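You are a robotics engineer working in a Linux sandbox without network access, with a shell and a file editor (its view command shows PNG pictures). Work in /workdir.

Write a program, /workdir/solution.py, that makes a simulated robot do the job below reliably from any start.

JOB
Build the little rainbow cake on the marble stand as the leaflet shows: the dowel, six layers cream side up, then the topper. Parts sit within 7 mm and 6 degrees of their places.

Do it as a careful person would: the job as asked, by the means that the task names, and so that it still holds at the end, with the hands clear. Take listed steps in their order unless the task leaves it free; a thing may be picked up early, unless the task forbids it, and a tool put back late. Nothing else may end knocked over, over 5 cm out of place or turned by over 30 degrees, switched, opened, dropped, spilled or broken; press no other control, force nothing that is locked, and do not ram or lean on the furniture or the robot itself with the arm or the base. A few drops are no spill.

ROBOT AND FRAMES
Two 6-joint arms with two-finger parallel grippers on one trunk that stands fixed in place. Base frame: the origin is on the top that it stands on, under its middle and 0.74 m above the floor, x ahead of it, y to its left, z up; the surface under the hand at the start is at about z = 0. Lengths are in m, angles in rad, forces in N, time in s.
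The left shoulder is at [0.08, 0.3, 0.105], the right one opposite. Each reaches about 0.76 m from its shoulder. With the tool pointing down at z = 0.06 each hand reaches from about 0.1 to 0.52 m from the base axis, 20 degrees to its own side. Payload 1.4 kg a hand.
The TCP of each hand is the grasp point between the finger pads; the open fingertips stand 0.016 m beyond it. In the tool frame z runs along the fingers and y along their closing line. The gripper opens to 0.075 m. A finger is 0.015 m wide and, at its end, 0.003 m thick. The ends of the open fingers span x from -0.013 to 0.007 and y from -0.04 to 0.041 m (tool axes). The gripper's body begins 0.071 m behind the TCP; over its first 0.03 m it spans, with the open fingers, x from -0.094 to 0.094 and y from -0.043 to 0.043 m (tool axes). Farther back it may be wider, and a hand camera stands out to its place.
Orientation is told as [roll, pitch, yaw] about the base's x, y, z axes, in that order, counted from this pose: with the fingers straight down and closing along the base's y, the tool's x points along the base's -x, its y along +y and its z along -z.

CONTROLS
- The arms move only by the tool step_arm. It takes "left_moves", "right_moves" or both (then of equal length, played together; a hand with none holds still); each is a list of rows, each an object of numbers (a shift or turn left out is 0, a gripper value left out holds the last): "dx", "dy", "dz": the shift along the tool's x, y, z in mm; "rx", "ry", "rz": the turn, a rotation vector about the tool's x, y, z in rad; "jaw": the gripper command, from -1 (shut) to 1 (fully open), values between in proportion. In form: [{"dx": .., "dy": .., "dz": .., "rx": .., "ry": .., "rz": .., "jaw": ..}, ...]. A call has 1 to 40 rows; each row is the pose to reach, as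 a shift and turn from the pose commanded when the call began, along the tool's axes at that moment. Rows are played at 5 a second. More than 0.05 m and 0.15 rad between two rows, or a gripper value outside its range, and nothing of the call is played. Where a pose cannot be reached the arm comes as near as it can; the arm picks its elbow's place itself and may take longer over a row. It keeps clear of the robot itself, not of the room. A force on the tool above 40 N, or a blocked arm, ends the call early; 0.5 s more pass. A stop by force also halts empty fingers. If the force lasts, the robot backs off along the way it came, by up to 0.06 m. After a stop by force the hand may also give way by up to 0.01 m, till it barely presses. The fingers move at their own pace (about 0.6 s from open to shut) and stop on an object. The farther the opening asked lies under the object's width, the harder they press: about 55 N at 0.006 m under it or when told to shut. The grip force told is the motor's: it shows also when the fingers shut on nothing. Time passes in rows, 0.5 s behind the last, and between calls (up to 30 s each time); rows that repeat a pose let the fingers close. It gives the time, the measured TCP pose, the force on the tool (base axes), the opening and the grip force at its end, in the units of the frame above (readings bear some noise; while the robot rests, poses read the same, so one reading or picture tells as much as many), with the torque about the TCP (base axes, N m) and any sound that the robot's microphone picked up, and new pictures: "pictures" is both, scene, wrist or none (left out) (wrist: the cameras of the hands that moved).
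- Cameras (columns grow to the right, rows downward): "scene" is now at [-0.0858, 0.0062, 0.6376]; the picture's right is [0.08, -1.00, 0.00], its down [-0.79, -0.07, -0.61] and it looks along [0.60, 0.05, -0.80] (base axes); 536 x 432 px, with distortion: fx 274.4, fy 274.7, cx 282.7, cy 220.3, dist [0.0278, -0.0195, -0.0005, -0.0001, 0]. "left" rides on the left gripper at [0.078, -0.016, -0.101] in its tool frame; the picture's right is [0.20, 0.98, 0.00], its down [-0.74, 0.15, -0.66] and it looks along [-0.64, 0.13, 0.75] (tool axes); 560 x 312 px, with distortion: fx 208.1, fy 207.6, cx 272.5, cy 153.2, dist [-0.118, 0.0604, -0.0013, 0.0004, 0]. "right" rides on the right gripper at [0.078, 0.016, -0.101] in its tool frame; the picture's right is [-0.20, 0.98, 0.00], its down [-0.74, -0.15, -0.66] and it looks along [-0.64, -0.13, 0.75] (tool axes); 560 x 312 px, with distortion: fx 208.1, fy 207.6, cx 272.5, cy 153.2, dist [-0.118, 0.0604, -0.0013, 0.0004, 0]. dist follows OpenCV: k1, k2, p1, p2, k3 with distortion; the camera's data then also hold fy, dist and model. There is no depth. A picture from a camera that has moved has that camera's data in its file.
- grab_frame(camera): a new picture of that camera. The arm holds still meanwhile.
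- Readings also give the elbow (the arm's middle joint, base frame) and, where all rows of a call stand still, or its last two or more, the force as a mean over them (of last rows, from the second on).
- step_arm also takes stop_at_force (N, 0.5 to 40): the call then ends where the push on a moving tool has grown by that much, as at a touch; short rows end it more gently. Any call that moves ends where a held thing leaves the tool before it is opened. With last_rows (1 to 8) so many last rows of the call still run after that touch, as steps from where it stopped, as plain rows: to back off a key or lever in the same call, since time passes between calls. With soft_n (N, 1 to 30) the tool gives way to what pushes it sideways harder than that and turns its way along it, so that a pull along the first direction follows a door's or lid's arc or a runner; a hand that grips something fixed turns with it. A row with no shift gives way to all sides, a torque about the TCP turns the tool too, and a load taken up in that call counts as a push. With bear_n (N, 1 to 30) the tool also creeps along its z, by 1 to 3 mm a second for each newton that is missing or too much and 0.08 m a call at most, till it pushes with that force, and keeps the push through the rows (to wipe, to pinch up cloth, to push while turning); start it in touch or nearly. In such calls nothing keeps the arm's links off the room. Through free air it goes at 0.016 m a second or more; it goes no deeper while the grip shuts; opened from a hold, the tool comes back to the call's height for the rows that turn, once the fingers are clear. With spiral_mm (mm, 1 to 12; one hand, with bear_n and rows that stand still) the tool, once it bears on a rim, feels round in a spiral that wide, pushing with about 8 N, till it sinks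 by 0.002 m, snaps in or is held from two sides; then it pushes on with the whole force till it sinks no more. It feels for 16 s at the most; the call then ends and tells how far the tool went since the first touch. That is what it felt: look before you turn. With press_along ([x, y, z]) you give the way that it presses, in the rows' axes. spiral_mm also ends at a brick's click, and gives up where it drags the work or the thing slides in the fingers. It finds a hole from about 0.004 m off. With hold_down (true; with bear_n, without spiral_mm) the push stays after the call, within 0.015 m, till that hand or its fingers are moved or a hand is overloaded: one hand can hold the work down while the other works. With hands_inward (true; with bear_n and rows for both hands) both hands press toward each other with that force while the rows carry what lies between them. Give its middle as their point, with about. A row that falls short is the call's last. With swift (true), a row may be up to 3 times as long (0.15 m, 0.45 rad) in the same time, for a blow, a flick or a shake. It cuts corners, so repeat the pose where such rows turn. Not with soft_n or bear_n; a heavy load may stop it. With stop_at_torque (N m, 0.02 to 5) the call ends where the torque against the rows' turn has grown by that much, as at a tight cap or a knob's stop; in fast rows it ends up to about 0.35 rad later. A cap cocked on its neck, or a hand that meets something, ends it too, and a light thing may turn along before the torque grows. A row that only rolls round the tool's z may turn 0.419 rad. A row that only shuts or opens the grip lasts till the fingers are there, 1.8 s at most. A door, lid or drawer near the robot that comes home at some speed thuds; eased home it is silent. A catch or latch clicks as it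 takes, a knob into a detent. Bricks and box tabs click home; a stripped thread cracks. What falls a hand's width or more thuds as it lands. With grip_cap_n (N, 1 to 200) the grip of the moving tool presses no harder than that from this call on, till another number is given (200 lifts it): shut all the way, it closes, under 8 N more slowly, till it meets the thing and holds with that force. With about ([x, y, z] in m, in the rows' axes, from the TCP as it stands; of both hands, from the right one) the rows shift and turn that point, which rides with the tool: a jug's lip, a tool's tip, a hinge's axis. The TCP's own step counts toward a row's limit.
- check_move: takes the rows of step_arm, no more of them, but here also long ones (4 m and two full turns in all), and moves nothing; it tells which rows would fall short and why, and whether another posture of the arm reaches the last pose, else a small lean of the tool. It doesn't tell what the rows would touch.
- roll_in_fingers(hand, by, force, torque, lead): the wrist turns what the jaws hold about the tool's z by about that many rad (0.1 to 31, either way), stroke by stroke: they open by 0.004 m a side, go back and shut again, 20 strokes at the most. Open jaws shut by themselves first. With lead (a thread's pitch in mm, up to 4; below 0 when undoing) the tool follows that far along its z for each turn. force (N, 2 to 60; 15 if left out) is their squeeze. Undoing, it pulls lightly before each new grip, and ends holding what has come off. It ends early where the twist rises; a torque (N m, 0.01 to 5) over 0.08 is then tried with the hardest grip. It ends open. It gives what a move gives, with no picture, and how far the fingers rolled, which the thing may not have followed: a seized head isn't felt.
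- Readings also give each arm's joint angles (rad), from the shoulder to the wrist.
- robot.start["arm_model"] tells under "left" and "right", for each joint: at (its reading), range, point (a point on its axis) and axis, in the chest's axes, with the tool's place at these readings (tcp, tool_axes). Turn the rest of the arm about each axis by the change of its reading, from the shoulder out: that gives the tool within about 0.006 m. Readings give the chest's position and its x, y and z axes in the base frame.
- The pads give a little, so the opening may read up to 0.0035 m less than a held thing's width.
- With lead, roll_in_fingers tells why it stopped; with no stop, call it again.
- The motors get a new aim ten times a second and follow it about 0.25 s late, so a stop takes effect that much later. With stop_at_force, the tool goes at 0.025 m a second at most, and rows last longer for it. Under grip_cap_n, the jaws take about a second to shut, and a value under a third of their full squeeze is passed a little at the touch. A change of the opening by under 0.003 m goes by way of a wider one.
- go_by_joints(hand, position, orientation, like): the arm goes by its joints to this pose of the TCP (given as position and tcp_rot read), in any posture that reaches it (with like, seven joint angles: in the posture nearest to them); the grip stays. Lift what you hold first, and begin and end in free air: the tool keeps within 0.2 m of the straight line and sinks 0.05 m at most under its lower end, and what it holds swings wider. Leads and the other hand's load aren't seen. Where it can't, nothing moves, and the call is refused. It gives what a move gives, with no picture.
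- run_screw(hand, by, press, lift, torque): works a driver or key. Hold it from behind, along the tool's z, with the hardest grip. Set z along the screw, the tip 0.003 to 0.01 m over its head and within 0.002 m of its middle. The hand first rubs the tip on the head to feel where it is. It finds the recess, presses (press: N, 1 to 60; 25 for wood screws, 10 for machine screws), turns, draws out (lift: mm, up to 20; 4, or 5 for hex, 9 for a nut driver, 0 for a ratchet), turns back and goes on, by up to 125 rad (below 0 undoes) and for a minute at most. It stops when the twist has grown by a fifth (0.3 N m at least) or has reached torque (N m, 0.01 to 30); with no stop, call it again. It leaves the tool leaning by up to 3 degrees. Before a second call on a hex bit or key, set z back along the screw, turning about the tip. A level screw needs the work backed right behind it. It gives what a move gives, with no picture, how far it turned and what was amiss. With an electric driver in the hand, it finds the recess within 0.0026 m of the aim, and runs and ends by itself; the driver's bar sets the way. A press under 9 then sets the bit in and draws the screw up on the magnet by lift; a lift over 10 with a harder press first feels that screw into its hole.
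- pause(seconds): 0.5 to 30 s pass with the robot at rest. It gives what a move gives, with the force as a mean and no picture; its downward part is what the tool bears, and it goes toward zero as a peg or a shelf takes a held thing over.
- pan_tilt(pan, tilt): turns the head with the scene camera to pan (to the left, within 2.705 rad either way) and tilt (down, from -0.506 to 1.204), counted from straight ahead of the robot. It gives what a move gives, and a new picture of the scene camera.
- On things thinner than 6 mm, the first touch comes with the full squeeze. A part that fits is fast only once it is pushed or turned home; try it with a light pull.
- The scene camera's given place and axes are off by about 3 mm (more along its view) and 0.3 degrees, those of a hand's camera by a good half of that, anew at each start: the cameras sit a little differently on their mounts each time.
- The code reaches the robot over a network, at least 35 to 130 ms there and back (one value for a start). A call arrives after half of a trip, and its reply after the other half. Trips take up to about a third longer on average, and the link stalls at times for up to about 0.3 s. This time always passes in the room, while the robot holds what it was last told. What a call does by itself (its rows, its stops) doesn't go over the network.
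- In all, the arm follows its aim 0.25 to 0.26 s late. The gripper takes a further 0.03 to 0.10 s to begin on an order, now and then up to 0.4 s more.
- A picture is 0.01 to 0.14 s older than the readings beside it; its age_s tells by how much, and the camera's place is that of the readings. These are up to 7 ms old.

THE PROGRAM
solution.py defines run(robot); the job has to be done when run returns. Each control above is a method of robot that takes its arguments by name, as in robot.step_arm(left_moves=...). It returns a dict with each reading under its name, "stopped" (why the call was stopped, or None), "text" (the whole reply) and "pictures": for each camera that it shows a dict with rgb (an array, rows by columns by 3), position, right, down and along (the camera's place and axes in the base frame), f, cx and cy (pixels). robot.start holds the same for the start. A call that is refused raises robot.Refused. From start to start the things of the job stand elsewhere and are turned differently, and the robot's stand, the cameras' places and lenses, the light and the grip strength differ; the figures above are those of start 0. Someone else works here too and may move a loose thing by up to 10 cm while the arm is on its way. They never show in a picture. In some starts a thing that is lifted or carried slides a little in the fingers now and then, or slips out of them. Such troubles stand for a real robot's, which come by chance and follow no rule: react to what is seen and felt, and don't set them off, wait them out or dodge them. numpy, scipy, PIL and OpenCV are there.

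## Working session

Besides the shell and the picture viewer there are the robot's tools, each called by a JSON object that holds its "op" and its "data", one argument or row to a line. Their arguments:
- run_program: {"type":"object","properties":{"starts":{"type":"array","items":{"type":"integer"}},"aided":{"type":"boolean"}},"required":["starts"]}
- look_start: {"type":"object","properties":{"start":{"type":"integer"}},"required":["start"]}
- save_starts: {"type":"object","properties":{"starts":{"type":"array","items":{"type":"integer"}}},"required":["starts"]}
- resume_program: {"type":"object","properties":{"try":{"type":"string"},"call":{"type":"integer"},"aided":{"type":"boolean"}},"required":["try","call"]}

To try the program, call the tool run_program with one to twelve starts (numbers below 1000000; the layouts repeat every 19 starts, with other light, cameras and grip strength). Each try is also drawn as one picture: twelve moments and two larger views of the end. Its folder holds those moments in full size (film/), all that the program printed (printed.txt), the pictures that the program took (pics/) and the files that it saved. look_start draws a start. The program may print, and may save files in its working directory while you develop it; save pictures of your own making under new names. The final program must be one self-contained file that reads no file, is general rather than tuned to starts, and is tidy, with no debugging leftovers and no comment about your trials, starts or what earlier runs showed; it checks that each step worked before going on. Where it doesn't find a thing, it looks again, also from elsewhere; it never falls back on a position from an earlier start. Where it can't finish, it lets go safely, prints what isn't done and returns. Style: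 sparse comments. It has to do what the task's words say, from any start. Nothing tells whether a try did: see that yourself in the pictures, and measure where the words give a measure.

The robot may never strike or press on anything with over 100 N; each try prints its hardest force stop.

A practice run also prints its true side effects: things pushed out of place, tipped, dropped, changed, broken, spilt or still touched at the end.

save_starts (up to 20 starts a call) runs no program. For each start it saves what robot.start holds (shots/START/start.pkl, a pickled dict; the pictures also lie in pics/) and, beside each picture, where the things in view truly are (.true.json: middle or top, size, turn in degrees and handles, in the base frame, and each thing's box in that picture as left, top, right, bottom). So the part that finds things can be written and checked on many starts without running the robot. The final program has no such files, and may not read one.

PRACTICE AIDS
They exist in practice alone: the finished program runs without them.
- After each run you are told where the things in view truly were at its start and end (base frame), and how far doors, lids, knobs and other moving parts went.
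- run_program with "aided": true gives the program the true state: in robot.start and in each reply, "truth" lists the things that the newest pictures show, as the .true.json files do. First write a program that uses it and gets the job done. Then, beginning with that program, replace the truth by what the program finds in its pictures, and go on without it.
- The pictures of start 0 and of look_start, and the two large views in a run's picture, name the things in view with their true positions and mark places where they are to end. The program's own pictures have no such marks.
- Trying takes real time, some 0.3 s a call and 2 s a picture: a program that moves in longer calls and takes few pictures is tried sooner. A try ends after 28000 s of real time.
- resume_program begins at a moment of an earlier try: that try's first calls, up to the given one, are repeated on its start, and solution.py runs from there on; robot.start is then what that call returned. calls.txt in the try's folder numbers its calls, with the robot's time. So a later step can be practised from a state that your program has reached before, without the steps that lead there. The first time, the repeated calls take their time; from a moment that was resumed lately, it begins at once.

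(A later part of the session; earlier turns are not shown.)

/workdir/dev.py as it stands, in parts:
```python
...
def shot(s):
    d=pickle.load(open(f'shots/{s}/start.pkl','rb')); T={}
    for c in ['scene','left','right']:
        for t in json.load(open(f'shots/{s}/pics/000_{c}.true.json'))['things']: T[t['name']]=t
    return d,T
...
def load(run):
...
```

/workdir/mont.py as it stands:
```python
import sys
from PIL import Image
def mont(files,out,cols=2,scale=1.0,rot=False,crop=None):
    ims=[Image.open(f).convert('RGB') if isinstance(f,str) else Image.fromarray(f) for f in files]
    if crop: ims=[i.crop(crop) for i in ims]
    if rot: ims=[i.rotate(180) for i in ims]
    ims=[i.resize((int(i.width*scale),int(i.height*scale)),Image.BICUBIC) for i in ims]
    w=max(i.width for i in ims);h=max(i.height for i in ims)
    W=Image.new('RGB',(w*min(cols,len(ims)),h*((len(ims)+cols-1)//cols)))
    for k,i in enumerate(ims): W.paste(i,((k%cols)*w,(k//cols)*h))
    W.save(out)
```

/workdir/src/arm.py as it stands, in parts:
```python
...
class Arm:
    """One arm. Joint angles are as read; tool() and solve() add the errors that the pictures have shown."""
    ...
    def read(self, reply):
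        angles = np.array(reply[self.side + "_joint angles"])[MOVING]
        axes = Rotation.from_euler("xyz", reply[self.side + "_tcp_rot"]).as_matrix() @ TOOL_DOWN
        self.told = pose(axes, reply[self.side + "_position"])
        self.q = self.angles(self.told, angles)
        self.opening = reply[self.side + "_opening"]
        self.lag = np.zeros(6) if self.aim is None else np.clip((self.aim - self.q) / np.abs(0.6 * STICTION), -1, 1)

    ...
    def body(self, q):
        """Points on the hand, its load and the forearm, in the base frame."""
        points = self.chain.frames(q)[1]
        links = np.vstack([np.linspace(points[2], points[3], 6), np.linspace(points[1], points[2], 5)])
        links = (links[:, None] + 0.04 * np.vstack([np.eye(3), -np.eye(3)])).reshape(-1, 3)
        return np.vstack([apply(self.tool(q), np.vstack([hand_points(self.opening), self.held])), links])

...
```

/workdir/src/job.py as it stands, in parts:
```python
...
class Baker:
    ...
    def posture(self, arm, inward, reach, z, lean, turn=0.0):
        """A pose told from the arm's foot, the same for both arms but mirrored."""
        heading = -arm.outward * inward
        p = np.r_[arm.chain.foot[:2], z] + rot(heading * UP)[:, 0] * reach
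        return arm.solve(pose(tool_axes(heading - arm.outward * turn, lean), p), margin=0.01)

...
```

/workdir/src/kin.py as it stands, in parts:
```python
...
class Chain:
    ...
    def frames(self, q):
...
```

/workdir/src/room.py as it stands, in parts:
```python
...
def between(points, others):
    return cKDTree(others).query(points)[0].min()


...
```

{"op": "run_program", "data": {
  "starts": [4,8],
  "aided": true
}}

```text
start 4: the program ran to its end; ended at 49 s after 27 calls; force stops 0; side effects: cake dowel is still touched; picture: runs/010_start4/film.png
truly, at the start (base frame, m): marble cake stand middle [0.361, -0.033, 0.025], turned -105.0 degrees; cake dowel middle [0.451, -0.2, 0.074], turned -90.0 degrees; purple sponge layer middle [0.432, 0.207, 0.017], turned -88.0 degrees; blue sponge layer middle [0.196, -0.053, 0.016], turned 61.0 degrees; green sponge layer middle [0.245, 0.106, 0.017], turned -14.0 degrees; yellow sponge layer middle [0.191, -0.222, 0.016], turned -99.0 degrees; orange sponge layer middle [0.245, 0.232, 0.017], turned 65.0 degrees; red sponge layer middle [0.448, 0.129, 0.017], turned 17.0 degrees; rainbow topper middle [0.529, -0.177, 0.023], turned 176.0 degrees; pink sponge layer middle [0.351, -0.3, 0.016], turned -90.0 degrees; dowel rest middle [0.451, -0.23, 0.023], turned -90.0 degrees; brown sponge layer middle [0.256, -0.3, 0.016], turned -90.0 degrees; tea towel middle [0.285, 0.447, 0.021], its own corners [[0.403, 0.466, 0.001], [0.276, 0.52, 0.001], [0.217, 0.379, 0.001], [0.245, 0.336, 0.0]], 22% lying open; rainbow cake leaflet middle [0.623, 0.192, 0.133], turned -89.0 degrees; grey backdrop board middle [0.341, -0.03, 0.004], turned -90.0 degrees
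truly, at the end (base frame, m): marble cake stand middle [0.361, -0.033, 0.025], turned -105.0 degrees; cake dowel middle [0.358, -0.035, 0.103], turned -64.0 degrees; purple sponge layer middle [0.432, 0.207, 0.017], turned -88.0 degrees; blue sponge layer middle [0.196, -0.053, 0.016], turned 61.0 degrees; green sponge layer middle [0.245, 0.106, 0.017], turned -14.0 degrees; yellow sponge layer middle [0.191, -0.222, 0.016], turned -99.0 degrees; orange sponge layer middle [0.245, 0.232, 0.017], turned 65.0 degrees; red sponge layer middle [0.448, 0.129, 0.017], turned 17.0 degrees; rainbow topper middle [0.529, -0.177, 0.023], turned 176.0 degrees; grey backdrop board middle [0.341, -0.03, 0.004], turned -90.0 degrees; dowel rest middle [0.452, -0.231, 0.023], turned -91.0 degrees; pink sponge layer middle [0.351, -0.3, 0.016], turned -90.0 degrees; brown sponge layer middle [0.256, -0.3, 0.016], turned -90.0 degrees; rainbow cake leaflet middle [0.623, 0.192, 0.133], turned -89.0 degrees; tea towel middle [0.285, 0.447, 0.021], its own corners [[0.403, 0.466, 0.001], [0.276, 0.52, 0.001], [0.217, 0.379, 0.001], [0.245, 0.336, 0.0]], 22% lying open

start 8: the program ran to its end; ended at 38 s after 22 calls; force stops 0; side effects: cake dowel is still touched; picture: runs/010_start8/film.png
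truly, at the start (base frame, m): marble cake stand middle [0.395, -0.053, 0.025], turned 173.0 degrees; cake dowel middle [0.451, -0.205, 0.074], turned -89.0 degrees; purple sponge layer middle [0.364, 0.126, 0.017], turned 31.0 degrees; blue sponge layer middle [0.613, -0.24, 0.008], turned -142.0 degrees; green sponge layer middle [0.418, 0.262, 0.017], turned -83.0 degrees; yellow sponge layer middle [0.443, -0.354, 0.016], turned 54.0 degrees; orange sponge layer middle [0.212, 0.173, 0.017], turned 153.0 degrees; red sponge layer middle [0.182, -0.033, 0.016], turned 171.0 degrees; rainbow topper middle [0.313, -0.211, 0.039], turned -53.0 degrees; pink sponge layer middle [0.352, -0.306, 0.016], turned -89.0 degrees; dowel rest middle [0.451, -0.235, 0.023], turned -89.0 degrees; brown sponge layer middle [0.257, -0.308, 0.016], turned -89.0 degrees; tea towel middle [0.285, 0.447, 0.021], its own corners [[0.403, 0.466, 0.001], [0.276, 0.52, 0.001], [0.217, 0.379, 0.001], [0.244, 0.337, 0.0]], 22% lying open; rainbow cake leaflet middle [0.624, 0.236, 0.133], turned -90.0 degrees; grey backdrop board middle [0.338, -0.036, 0.004], turned -89.0 degrees
truly, at the end (base frame, m): marble cake stand middle [0.395, -0.053, 0.025], turned 173.0 degrees; cake dowel middle [0.401, -0.061, 0.122], turned -67.0 degrees; purple sponge layer middle [0.364, 0.126, 0.017], turned 31.0 degrees; blue sponge layer middle [0.613, -0.24, 0.008], turned -142.0 degrees; green sponge layer middle [0.418, 0.262, 0.017], turned -83.0 degrees; yellow sponge layer middle [0.443, -0.354, 0.016], turned 54.0 degrees; orange sponge layer middle [0.212, 0.173, 0.017], turned 153.0 degrees; red sponge layer middle [0.182, -0.033, 0.016], turned 171.0 degrees; rainbow topper middle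 [0.313, -0.211, 0.039], turned -53.0 degrees; grey backdrop board middle [0.338, -0.036, 0.004], turned -89.0 degrees; dowel rest middle [0.452, -0.235, 0.023], turned -90.0 degrees; pink sponge layer middle [0.352, -0.306, 0.016], turned -89.0 degrees; brown sponge layer middle [0.257, -0.308, 0.016], turned -89.0 degrees; rainbow cake leaflet middle [0.624, 0.236, 0.133], turned -90.0 degrees
File "solution.py", line 996, in run
    try: _run(Recorder(robot))
         ~~~~^^^^^^^^^^^^^^^^^
  File "solution.py", line 961, in run
    Baker(robot).build()
    ~~~~~~~~~~~~~~~~~~^^
  File "solution.py", line 947, in build
    self.go(arm, q, after=settled(q))
    ~~~~~~~^^^^^^^^^^^^^^^^^^^^^^^^^^
  File "solution.py", line 877, in go
    self.rig.play({arm: [*before, *rows, *after]}, opening)
    ~~~~~~~~~~~~~^^^^^^^^^^^^^^^^^^^^^^^^^^^^^^^^^^^^^^^^^^
  File "solution.py", line 753, in play
    raise Trouble(reply["stopped"] or "a move fell short")
<run_path>.Trouble: a move fell short
```

```bash
cd /workdir && ls runs runs/010_start4 runs/010_start4/pics | head -70; cat runs/010_start4/log.txt | cut -c1-600; echo; cat runs/010_start8/log.txt | cut -c1-600 | head -40
```

```text
runs:
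002_start1
003_start0
004_start0
005_start8
006_start8
007_start14
007_start3
007_start8
008_start11
008_start16
008_start2
009_start4
009_start8
010_start4
010_start8

runs/010_start4:
calls.txt
film
film.png
log.txt
pics
printed.txt
rec.pkl
solution.py

runs/010_start4/pics:
000_left.json
000_left.png
000_right.json
000_right.png
000_scene.json
000_scene.png
003_scene.json
003_scene.png
006_left.json
006_left.png
007_right.json
007_right.png
009_left.json
009_left.png
010_right.json
010_right.png
013_left.json
013_left.png
014_right.json
014_right.png
017_right.json
017_right.png
020_right.json
020_right.png
022_right.json
022_right.png
024_right.json
024_right.png
029_right.json
029_right.png
030_left.json
030_left.png
032_right.json
032_right.png
033_left.json
033_left.png
[12 15s] cal left 6
[12 15s] cal left 4
[12 15s] cal left 7
[12 15s] cal right 6
[12 15s] cal right 3
[12 15s] cal right 4
[12 15s] left mount [2.1, -0.1, -1.7] err [-3.0, 3.0, -10.3, -1.9, 1.5, -32.3] [3.4, 0.4, 4.1] [6.8, -23.3, -21.2]
[12 15s] right mount [0.2, 0.5, -0.7] err [-6.4, 12.3, -25.8, 7.0, 20.1, 35.5] [3.2, -1.5, 0.9] [-5.0, 7.8, -53.5]
[12 15s] orange [4.5, 2.0, -0.2]
[12 15s] yellow [3.4, -0.7, -0.1]
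[12 15s] red [4.6, 0.8, -0.8]
[12 15s] blue [3.5, 0.6, 0.6]
[12 15s] green [4.2, 1.5, -0.4]
[12 15s] brown [3.5, -1.0, 0.5]
[12 15s] purple [4.2, 1.4, -0.8]
[12 15s] pink [3.6, -1.1, 0.1]
[12 15s] go right 9 lack 0.0
[14 26s] dowel [459.5, -205.0, 133.0] 0.61056805 [456.3, -204.9, 135.3] 0.9003751 [0.451, -0.2, 0.074]
[18 33s] opening 0.0086
[20 36s] {'name': 'cake dowel', 'centre': [0.456, -0.201, 0.125], 'size': [0.01, 0.01, 0.119], 'yaw': -92.0, 'tilt': 1, 'foot_top_z': [0.066, 0.185]} {'name': 'dowel rest', 'centre': [0.452, -0.231, 0.023], 'size': [0.12, 0.05, 0.03], 'yaw': -91.0, 'tilt': 0, 'foot_top_z': [0.008, 0.038]}
[20 36s] go left 4 lack 0.0
[21 38s] go right 7 lack 0.0
[23 43s] right hole [371.5, -30.5, 42.0] 0.6032691 dowel [368.5, -33.0, 115.7] [3.1, 11.1, 999.9] 0.84881985 [365.5, -35.9, 120.0] lag [2.0, -1.0, -1.2, -5.2, -7.8, -3.1]
[24 43s] left hole [366.0, -35.0, 42.0] 0.7999735 dowel [356.6, -28.1, 122.9] [25.6, 8.5, 999.6] 0.9068518 [365.5, -35.9, 120.0] lag [6.8, 10.9, -24.2, -10.6, 6.3, 11.9]
[24 43s] {'name': 'cake dowel', 'centre': [0.36, -0.035, 0.117], 'size': [0.01, 0.01, 0.119], 'yaw': -65.0, 'tilt': 1, 'foot_top_z': [0.057, 0.176]} [0.361, -0.033, 0.025]
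[26 48s] right hole [370.5, -26.5, 42.0] 0.31732178 dowel [373.6, -30.7, 104.2] [-55.2, -47.9, 997.3] 0.84712994 [365.2, -36.8, 105.6] lag [1.1, -1.0, -6.9, 0.3, -0.9, -1.1]
[27 48s] left hole [367.5, -35.5, 42.0] 0.62043 dowel [369.5, -43.7, 104.2] [-70.2, 98.1, 992.7] 0.85683864 [365.2, -36.8, 105.6] lag [5.5, 10.3, -21.6, -5.1, 5.4, 10.9]
[27 48s] {'name': 'cake dowel', 'centre': [0.358, -0.035, 0.103], 'size': [0.01, 0.01, 0.119], 'yaw': -64.0, 'tilt': 1, 'foot_top_z': [0.043, 0.162]} [0.361, -0.033, 0.025]
[27 48s] real 147 cpu 12

[12 14s] cal left 5
[12 14s] cal left 2
[12 14s] cal left 4
[12 14s] cal right 6
[12 14s] cal right 2
[12 14s] cal right 3
[12 14s] left mount [1.0, 0.8, 2.0] err [-26.8, -5.2, -6.4, 21.1, 4.7, 5.0] [-2.4, 9.9, -1.7] [15.7, 17.5, 34.3]
[12 14s] right mount [-0.8, -2.0, -0.0] err [-13.1, 1.8, -10.7, 15.1, -22.2, 65.2] [-5.5, -1.5, -1.7] [19.2, 56.6, -68.2]
[12 14s] orange [-2.1, 4.4, -0.9]
[12 14s] red [-1.9, 4.2, 0.1]
[12 14s] yellow [1.6, 5.1, 0.2]
[12 14s] green [-2.3, 6.1, -0.7]
[12 14s] purple [-2.3, 6.1, -0.5]
[12 14s] brown [-0.0, 3.9, 0.5]
[12 14s] blue [-4.9, 4.7, 4.2]
[12 14s] pink [0.6, 4.1, 0.2]
[12 14s] go right 9 lack 0.0
[14 24s] dowel [442.5, -205.5, 133.0] 0.79623127 [445.3, -204.8, 131.1] 0.9435029 [0.451, -0.205, 0.074]
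[18 31s] opening 0.0086
[20 34s] {'name': 'cake dowel', 'centre': [0.454, -0.204, 0.127], 'size': [0.01, 0.01, 0.119], 'yaw': -89.0, 'tilt': 1, 'foot_top_z': [0.067, 0.187]} {'name': 'dowel rest', 'centre': [0.452, -0.235, 0.023], 'size': [0.12, 0.05, 0.03], 'yaw': -90.0, 'tilt': 0, 'foot_top_z': [0.008, 0.038]}
[20 34s] go left 7 lack 0.0
[21 36s] go right 7 lack 0.0
[22 38s] NOTE step_arm None ['right hand out of reach, approached as far as the arm can: row 8 (row 8: the arm would meet the other arm; short by 0.005 m and 0.035 rad)']
[22 38s] Traceback (most recent call last):
  File "solution.py", line 996, in run
    try: _run(Recorder(robot))
         ~~~~^^^^^^^^^^^^^^^^^
  File "solution.py", line 961, in run
    Baker(robot).build()
    ~~~~~~~~~~~~~~~~~~^^
  File "solution.py", line 947, in build
    self.go(arm, q, after=settled(q))
    ~~~~~~~^^^^^^^^^^^^^^^^^^^^^^^^^^
  File "solution.py", line 877, in go
    self.rig.play({arm: [*before, *rows, *after]}, opening)
    ~~~~~~~~~~~~~^^^^^^^^^^^^^^^^^^^^^^^^^^^^^^^^^^^^^^^^^^
  File "solution.py", line 753, in play
    raise Trouble(reply["stopped"] or "a move fell short")
<run_path>.Trouble: a move fell short
```

View /workdir/runs/010_start4/film.png

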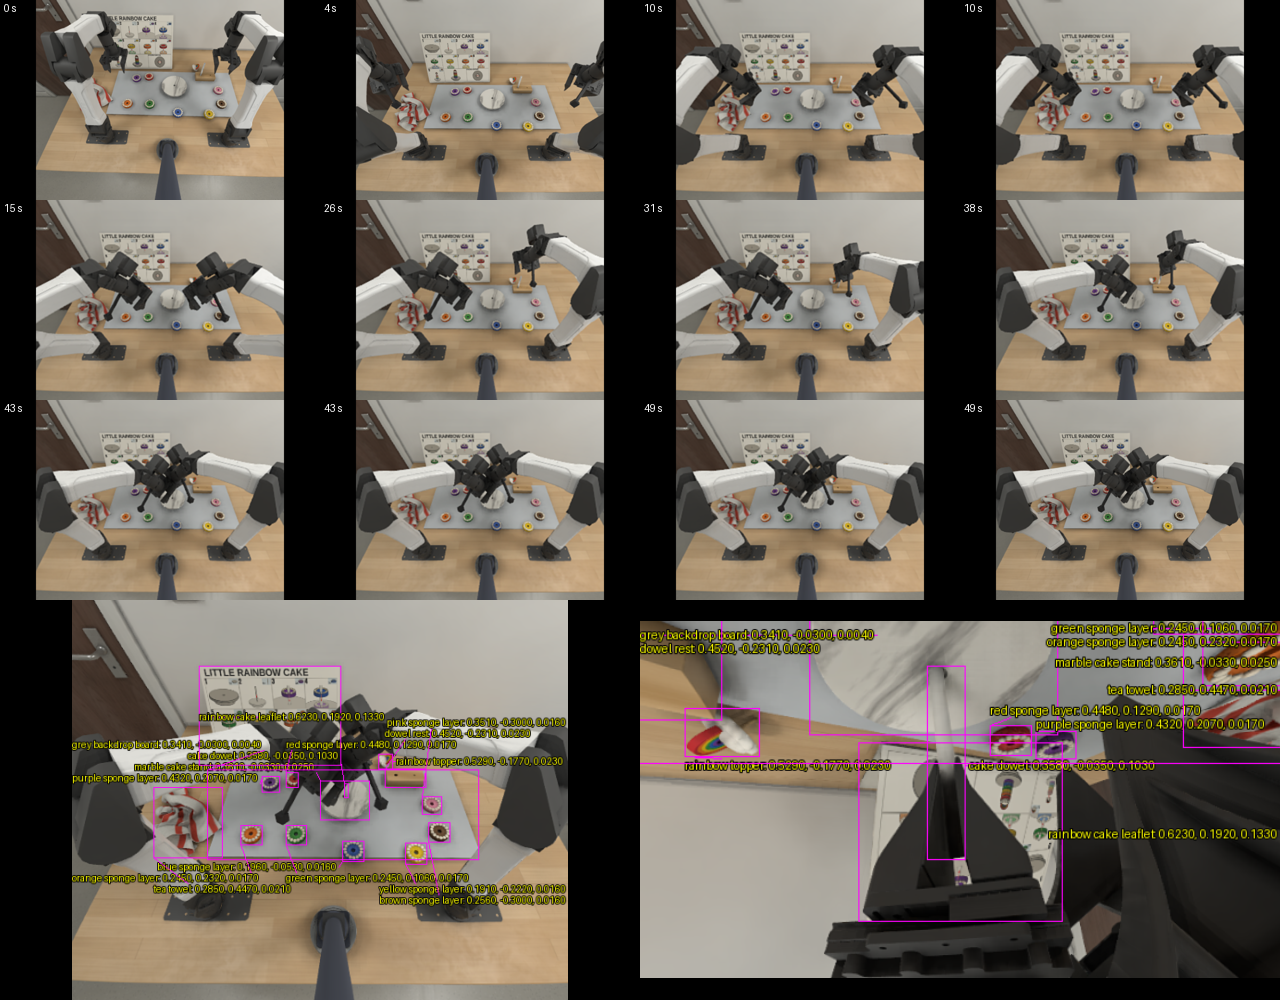

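```bash
cd /workdir && python3 -c "
from mont import mont
P='runs/010_start4/pics/'
mont([P+x+'.png' for x in ['017_right','020_right','022_right','024_right','029_right','030_left','032_right','033_left']],'v/a.png',2,1.4,True)"
```

```text
(no output)
```

View /workdir/v/a.png

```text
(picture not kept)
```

```bash
cd /workdir && cat > t11.py <<'E'
exec(open('dev.py').read())
R=load('010_start8'); st=R[0][2]
for side in ('left','right'):
    a=Arm(side,st); c=a.chain
    print(side,'at',c.at,'low',c.low,'high',c.high)
    for q in ([0,0.5,1.3,1.3416,np.pi/2,0],):
        T,P,A=c.frames(np.array(q)); print(np.c_[P,A]); print(T[:3])
L,Rr=Arm('left',st),Arm('right',st)
L.read(R[-1][2]);Rr.read(R[-1][2]); print('gap8',between(L.body(L.q),Rr.body(Rr.q)))
print([ (n,list(k.keys()),len(k.get('right_moves',[]))) for n,k,r in R[-3:]])
print(R[-1][2]['text'][:900])
R=load('010_start4'); st=R[0][2]
L,Rr=Arm('left',st),Arm('right',st)
for n,k,r in R:
    if 'left_position' in r: L.read(r);Rr.read(r)
print('gap4',between(L.body(L.q),Rr.body(Rr.q)))
for s in range(19):
    d,T=shot(s); t=T['rainbow topper']; print(s,t['centre'],t.get('tilt'),t['yaw'],'rest',T['dowel rest']['centre'][:2],'stand',T['marble cake stand']['centre'][:2], Arm('left',d).chain.foot)
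E
python3 t11.py
```

```text
left at [0.0105 0.4321 1.3289 1.3841 1.5601 0.014 ] low [-2.5831 -1.5359  0.0349 -1.5359  0.0349 -2.0595] high [3.0194 2.0595 3.0543 1.5359 3.1067 2.0595]
[[ 0.0599  0.3     0.0641  0.      0.     -1.    ]
 [ 0.0799  0.3     0.105   0.      1.      0.    ]
 [ 0.2064  0.3     0.3368  0.      1.     -0.    ]
 [ 0.4587  0.3     0.3395  0.      1.     -0.    ]
 [ 0.4982  0.3     0.2655  1.     -0.     -0.    ]
 [ 0.4587  0.3     0.2302  0.     -0.      1.    ]]
[[-1.      0.     -0.      0.4147]
 [ 0.      1.      0.      0.3   ]
 [ 0.      0.     -1.      0.0992]]
right at [ 0.0082  0.4423  1.2844  1.4259  1.5603 -0.0047] low [-2.5831 -1.5359  0.0349 -1.5359  0.0349 -2.0595] high [3.0194 2.0595 3.0543 1.5359 3.1067 2.0595]
[[ 0.0599 -0.3     0.0641  0.      0.      1.    ]
 [ 0.0799 -0.3     0.105   0.      1.      0.    ]
 [ 0.2065 -0.3     0.3367  0.      1.      0.    ]
 [ 0.4587 -0.3     0.3395  0.      1.     -0.    ]
 [ 0.4982 -0.3     0.2655 -1.     -0.     -0.0001]
 [ 0.4587 -0.3     0.2302  0.0001 -0.0001 -1.    ]]
[[-1.      0.      0.0001  0.4147]
 [ 0.      1.     -0.0001 -0.3   ]
 [-0.0001 -0.0001 -1.      0.0992]]
gap8 0.008010262690235569
[('grab_frame', ['camera'], 0), ('step_arm', ['left_moves'], 0), ('step_arm', ['right_moves'], 26)]
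t: 37.8
left_position: [0.3382, 0.0048, 0.1248]
left_tcp_rot: [0.002, -0.583, -0.83]
left_ft_force: [-3.9, 5.7, -1.7]
left_wrist_torque: [-0.27, -0.14, -0.12]
left_opening: 0.0748
left_finger_force: 0.0
left_joint angles: [0.813, 0.147, 0.0, 1.731, 0.681, 1.564, -0.014]
left_elbow: [0.0993, 0.2587, 0.3654]
right_position: [0.4008, -0.0561, 0.148]
right_tcp_rot: [-0.086, -0.646, 0.731]
right_ft_force: [-3.7, -7.1, -3.5]
right_wrist_torque: [0.21, 0.09, 0.16]
right_opening: 0.0085
right_finger_force: 59.1
right_joint angles: [0.641, 0.14, 0.0, 1.676, 0.677, 1.6, -0.072]
right_elbow: [0.1039, -0.2662, 0.3646]
right hand out of reach, approached as far as the arm can: row 8 (row 8: the arm would meet the other arm; short by 0.005 m and 0.035 rad)
right joints allow a turn about the tool's z of: [2.094, 0.0]
chest position: [-0.0001, -0.0, 0.105]
chest axes: [[1.0, 0.0, 0.0], [0.0, 1.0, 0.0],
gap4 0.005545992066135801
0 [0.521, 0.034, 0.023] 44 151.0 rest [0.445, -0.139] stand [0.294, 0.041] [0.0599 0.3    0.0642]
1 [0.48, 0.018, 0.039] 0 -139.0 rest [0.451, -0.13] stand [0.341, 0.07] [0.0601 0.3001 0.064 ]
2 [0.391, -0.15, 0.039] 0 -131.0 rest [0.451, -0.18] stand [0.341, 0.02] [0.06   0.3003 0.064 ]
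3 [0.309, -0.182, 0.039] 0 -56.0 rest [0.401, -0.23] stand [0.196, -0.01] [0.0601 0.3    0.0642]
4 [0.529, -0.177, 0.023] 44 176.0 rest [0.451, -0.23] stand [0.361, -0.033] [0.0602 0.3    0.0643]
5 [0.44, -0.326, 0.039] 0 -81.0 rest [0.431, -0.236] stand [0.325, -0.034] [0.06   0.2999 0.0641]
6 [0.523, -0.092, 0.023] 44 -91.0 rest [0.451, -0.13] stand [0.263, 0.092] [0.06   0.3001 0.064 ]
7 [0.39, -0.093, 0.039] 0 131.0 rest [0.448, -0.144] stand [0.336, 0.055] [0.0601 0.2999 0.064 ]
8 [0.313, -0.211, 0.039] 0 -53.0 rest [0.451, -0.235] stand [0.395, -0.053] [0.0599 0.3    0.0641]
9 [0.54, -0.098, 0.023] 44 -58.0 rest [0.442, -0.272] stand [0.284, -0.048] [0.0599 0.2999 0.064 ]
10 [0.516, -0.129, 0.023] 44 -151.0 rest [0.451, -0.18] stand [0.187, -0.119] [0.06   0.3    0.0641]
11 [0.495, -0.288, 0.02] 125 -39.0 rest [0.4, -0.245] stand [0.237, -0.067] [0.0601 0.3    0.0641]
12 [0.486, -0.2, 0.023] 44 34.0 rest [0.401, -0.23] stand [0.369, -0.033] [0.0601 0.3    0.0641]
13 [0.313, -0.171, 0.039] 0 30.0 rest [0.401, -0.23] stand [0.351, -0.038] [0.06  0.3   0.064]
14 [0.549, -0.213, 0.02] 123 -76.0 rest [0.441, -0.231] stand [0.246, -0.05] [0.06   0.3001 0.0641]
15 [0.452, -0.313, 0.031] 44 68.0 rest [0.451, -0.23] stand [0.406, -0.059] [0.0599 0.3002 0.064 ]
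16 [0.554, -0.164, 0.023] 44 70.0 rest [0.451, -0.33] stand [0.341, -0.13] [0.0601 0.3    0.0641]
17 [0.496, -0.132, 0.027] 28 100.0 rest [0.443, -0.244] stand [0.361, -0.051] [0.0599 0.3001 0.0642]
18 [0.198, -0.207, 0.039] 0 23.0 rest [0.451, -0.23] stand [0.353, -0.023] [0.06   0.3001 0.064 ]
```

```bash
cd /workdir && cp -r src src_old1 && cat > src/kin.py <<'E'
import itertools

import cv2
import numpy as np
from scipy import ndimage
from scipy.optimize import least_squares
from scipy.spatial import cKDTree
from scipy.spatial.transform import Rotation

AHEAD, LEFT, UP = np.eye(3)
TOOL_DOWN = np.diag([-1.0, 1.0, -1.0])
MOVING = [0, 1, 3, 4, 5, 6]


def norm(v):
    return np.sqrt(np.einsum("...i,...i", v, v))


def unit(v):
    return v / norm(v)[..., None]


def along(axis, amount):
    return np.asarray(amount, float)[..., None] * axis


def rot(v):
    v = np.asarray(v, float)
    angle = norm(v)[..., None, None] + 1e-12
    K = v[..., [[0, 2, 1], [2, 0, 0], [1, 0, 0]]] * [[0, -1, 1], [1, 0, -1], [-1, 1, 0]] / angle
    return np.eye(3) + np.sin(angle) * K + (1 - np.cos(angle)) * K @ K


def turn(axis, angle):
    return rot(along(axis, angle))


def rotvec(R):
    return Rotation.from_matrix(R).as_rotvec()


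def swing(a, b):
    """The shortest turn that takes direction a to b."""
    axis = np.cross(a, b) + 1e-12 * AHEAD
    return turn(unit(axis), np.arctan2(norm(axis), a @ b))


def angle_about(axis, a, b):
    flat = (a * b).sum(-1) - (a * axis).sum(-1) * (b * axis).sum(-1)
    return np.arctan2((np.cross(a, b) * axis).sum(-1), flat)


def times(R, v):
    return np.einsum("...ij,...j->...i", R, v)


def pose(R=np.eye(3), p=(0, 0, 0)):
    T = np.zeros(np.broadcast_shapes(R.shape[:-2], np.shape(p)[:-1]) + (4, 4))
    T[..., :3, :3], T[..., :3, 3], T[..., 3, 3] = R, p, 1
    return T


def inv(T):
    back = np.swapaxes(T[..., :3, :3], -1, -2)
    return pose(back, -times(back, T[..., :3, 3]))


def apply(T, points):
    """Points moved by a pose, or by each of a stack of poses."""
    if T.ndim == 2 or np.ndim(points) == 1:
        return times(T[..., :3, :3], points) + T[..., :3, 3]
    return points @ np.swapaxes(T[..., :3, :3], -1, -2) + T[..., None, :3, 3]


def shifted(T, d):
    return pose(T[..., :3, :3], T[..., :3, 3] + d)


def ring(radius, z, n, phase=0.0):
    a = phase + np.arange(n) * 2 * np.pi / n
    return np.stack([radius * np.cos(a), radius * np.sin(a), np.full(n, z)], 1)


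def grid(*values):
    return np.array(list(itertools.product(*values))).T


def tool_axes(heading, lean):
    """Fingers down, their tips swung out by lean toward the heading."""
    return turn(UP, heading) @ turn(-LEFT, lean) @ TOOL_DOWN


class Chain:
    """A turning foot, three parallel hinges and two wrist axes that cross."""

    def __init__(self, model, chest):
        self.at = np.array(model["at"])[MOVING]
        self.low, self.high = np.array(model["range"])[MOVING].T
        self.points = apply(chest, np.array(model["point"])[MOVING])
        self.axes = unit(np.array(model["axis"])[MOVING] @ chest[:3, :3].T)
        self.tool = chest @ pose(rot(rotvec(np.array(model["tool_axes"]).T)), model["tcp"])
        self.foot = self.points[0]
        self.points[4] += self.axes[4] * ((self.points[5] - self.points[4]) @ self.axes[4])

    def frames(self, q):
        turns = turn(self.axes, q - self.at)
        steps = pose(turns, self.points - times(turns, self.points))
        for i in range(1, 6):
            steps[..., i, :, :] = steps[..., i - 1, :, :] @ steps[..., i, :, :]
        R = steps[..., :3, :3]
        return steps[..., 5, :, :] @ self.tool, times(R, self.points) + steps[..., :3, 3], times(R, self.axes)

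    def fk(self, q):
        return self.frames(q)[0]

    def jacobian(self, q):
        T, points, axes = self.frames(q)
        return T, np.vstack([np.cross(axes, T[:3, 3] - points).T, axes.T])

    def bearing(self, p):
        return angle_about(UP, AHEAD, p - self.foot)

    def ik(self, goal):
        """Joint angles for the goal, limits aside; NaN where it is too far."""
        _, shoulder, elbow, wrist, cross, _ = self.points
        spin, hinge, _, _, side, roll = self.axes
        moved = goal @ inv(self.tool)
        heading = angle_about(spin, cross - self.foot, apply(moved, cross) - self.foot)
        moved = pose(turn(spin, -heading), self.foot) @ shifted(moved, -self.foot)
        new_roll = moved[..., :3, :3] @ roll
        new_side = unit(np.cross(hinge, new_roll)) * np.sign(np.cross(hinge, roll) @ side)
        pitch = angle_about(hinge, side, new_side)
        span = apply(moved, cross) - turn(hinge, pitch) @ (cross - wrist) - shoulder
        upper, fore = elbow - shoulder, wrist - elbow
        cosine = (norm(span) ** 2 - upper @ upper - fore @ fore) / (2 * norm(upper) * norm(fore))
        bend = np.arccos(np.where(np.abs(cosine) < 1, cosine, np.nan)) - angle_about(hinge, upper, fore)
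        lift = angle_about(hinge, upper + turn(hinge, bend) @ fore, span)
        return self.at + np.stack([heading, lift, bend, pitch - lift - bend,
                                   angle_about(new_side, turn(hinge, pitch) @ roll, new_roll),
                                   angle_about(new_roll, new_side, moved[..., :3, :3] @ side)], -1)
E
python3 - <<'E'
exec(open('/workdir/src/kin.py').read())
import pickle,time
np.set_printoptions(precision=5,suppress=True)
for s in (0,5,9):
  d=pickle.load(open(f'/workdir/shots/{s}/start.pkl','rb'))
  for side in ('left','right'):
    c=Chain(d['arm_model'][side],pose(np.array(d['chest axes']).T,d['chest position']))
    rng=np.random.default_rng(0)
    q=rng.uniform([-1,-.3,.6,-1,.5,-2],[1.5,1.2,2.4,1.5,2.6,2],(2000,6))
    t=time.time();T=c.fk(q);q2=c.ik(T);t=time.time()-t
    T2=c.fk(q2)
    print(np.percentile(np.abs(q2-q).max(1),[50,99,100]),np.percentile(norm((T2-T)[:,:3,3]),[50,99,100]),t)
t=time.time()
for i in range(100): c.ik(T[i])
print((time.time()-t)/100)
t=time.time()
for i in range(100): c.fk(q[i])
print((time.time()-t)/100)
E
```

```text
[0.00032 0.002   6.28478] [0.00007 0.00014 0.00014] 0.010121345520019531
[0.00016 0.00123 6.28422] [0.00003 0.00006 0.00007] 0.00808858871459961
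[0.00017 0.00127 6.28383] [0.00004 0.00007 0.00007] 0.007823944091796875
[0.00002 0.00014 6.28331] [0.      0.00001 0.00001] 0.00775456428527832
[0.00006 0.00032 6.28342] [0.00001 0.00002 0.00002] 0.007398843765258789
[0.00006 0.00045 6.28556] [0.00002 0.00003 0.00004] 0.007085323333740234
0.00025741815567016603
3.654241561889649e-05
```

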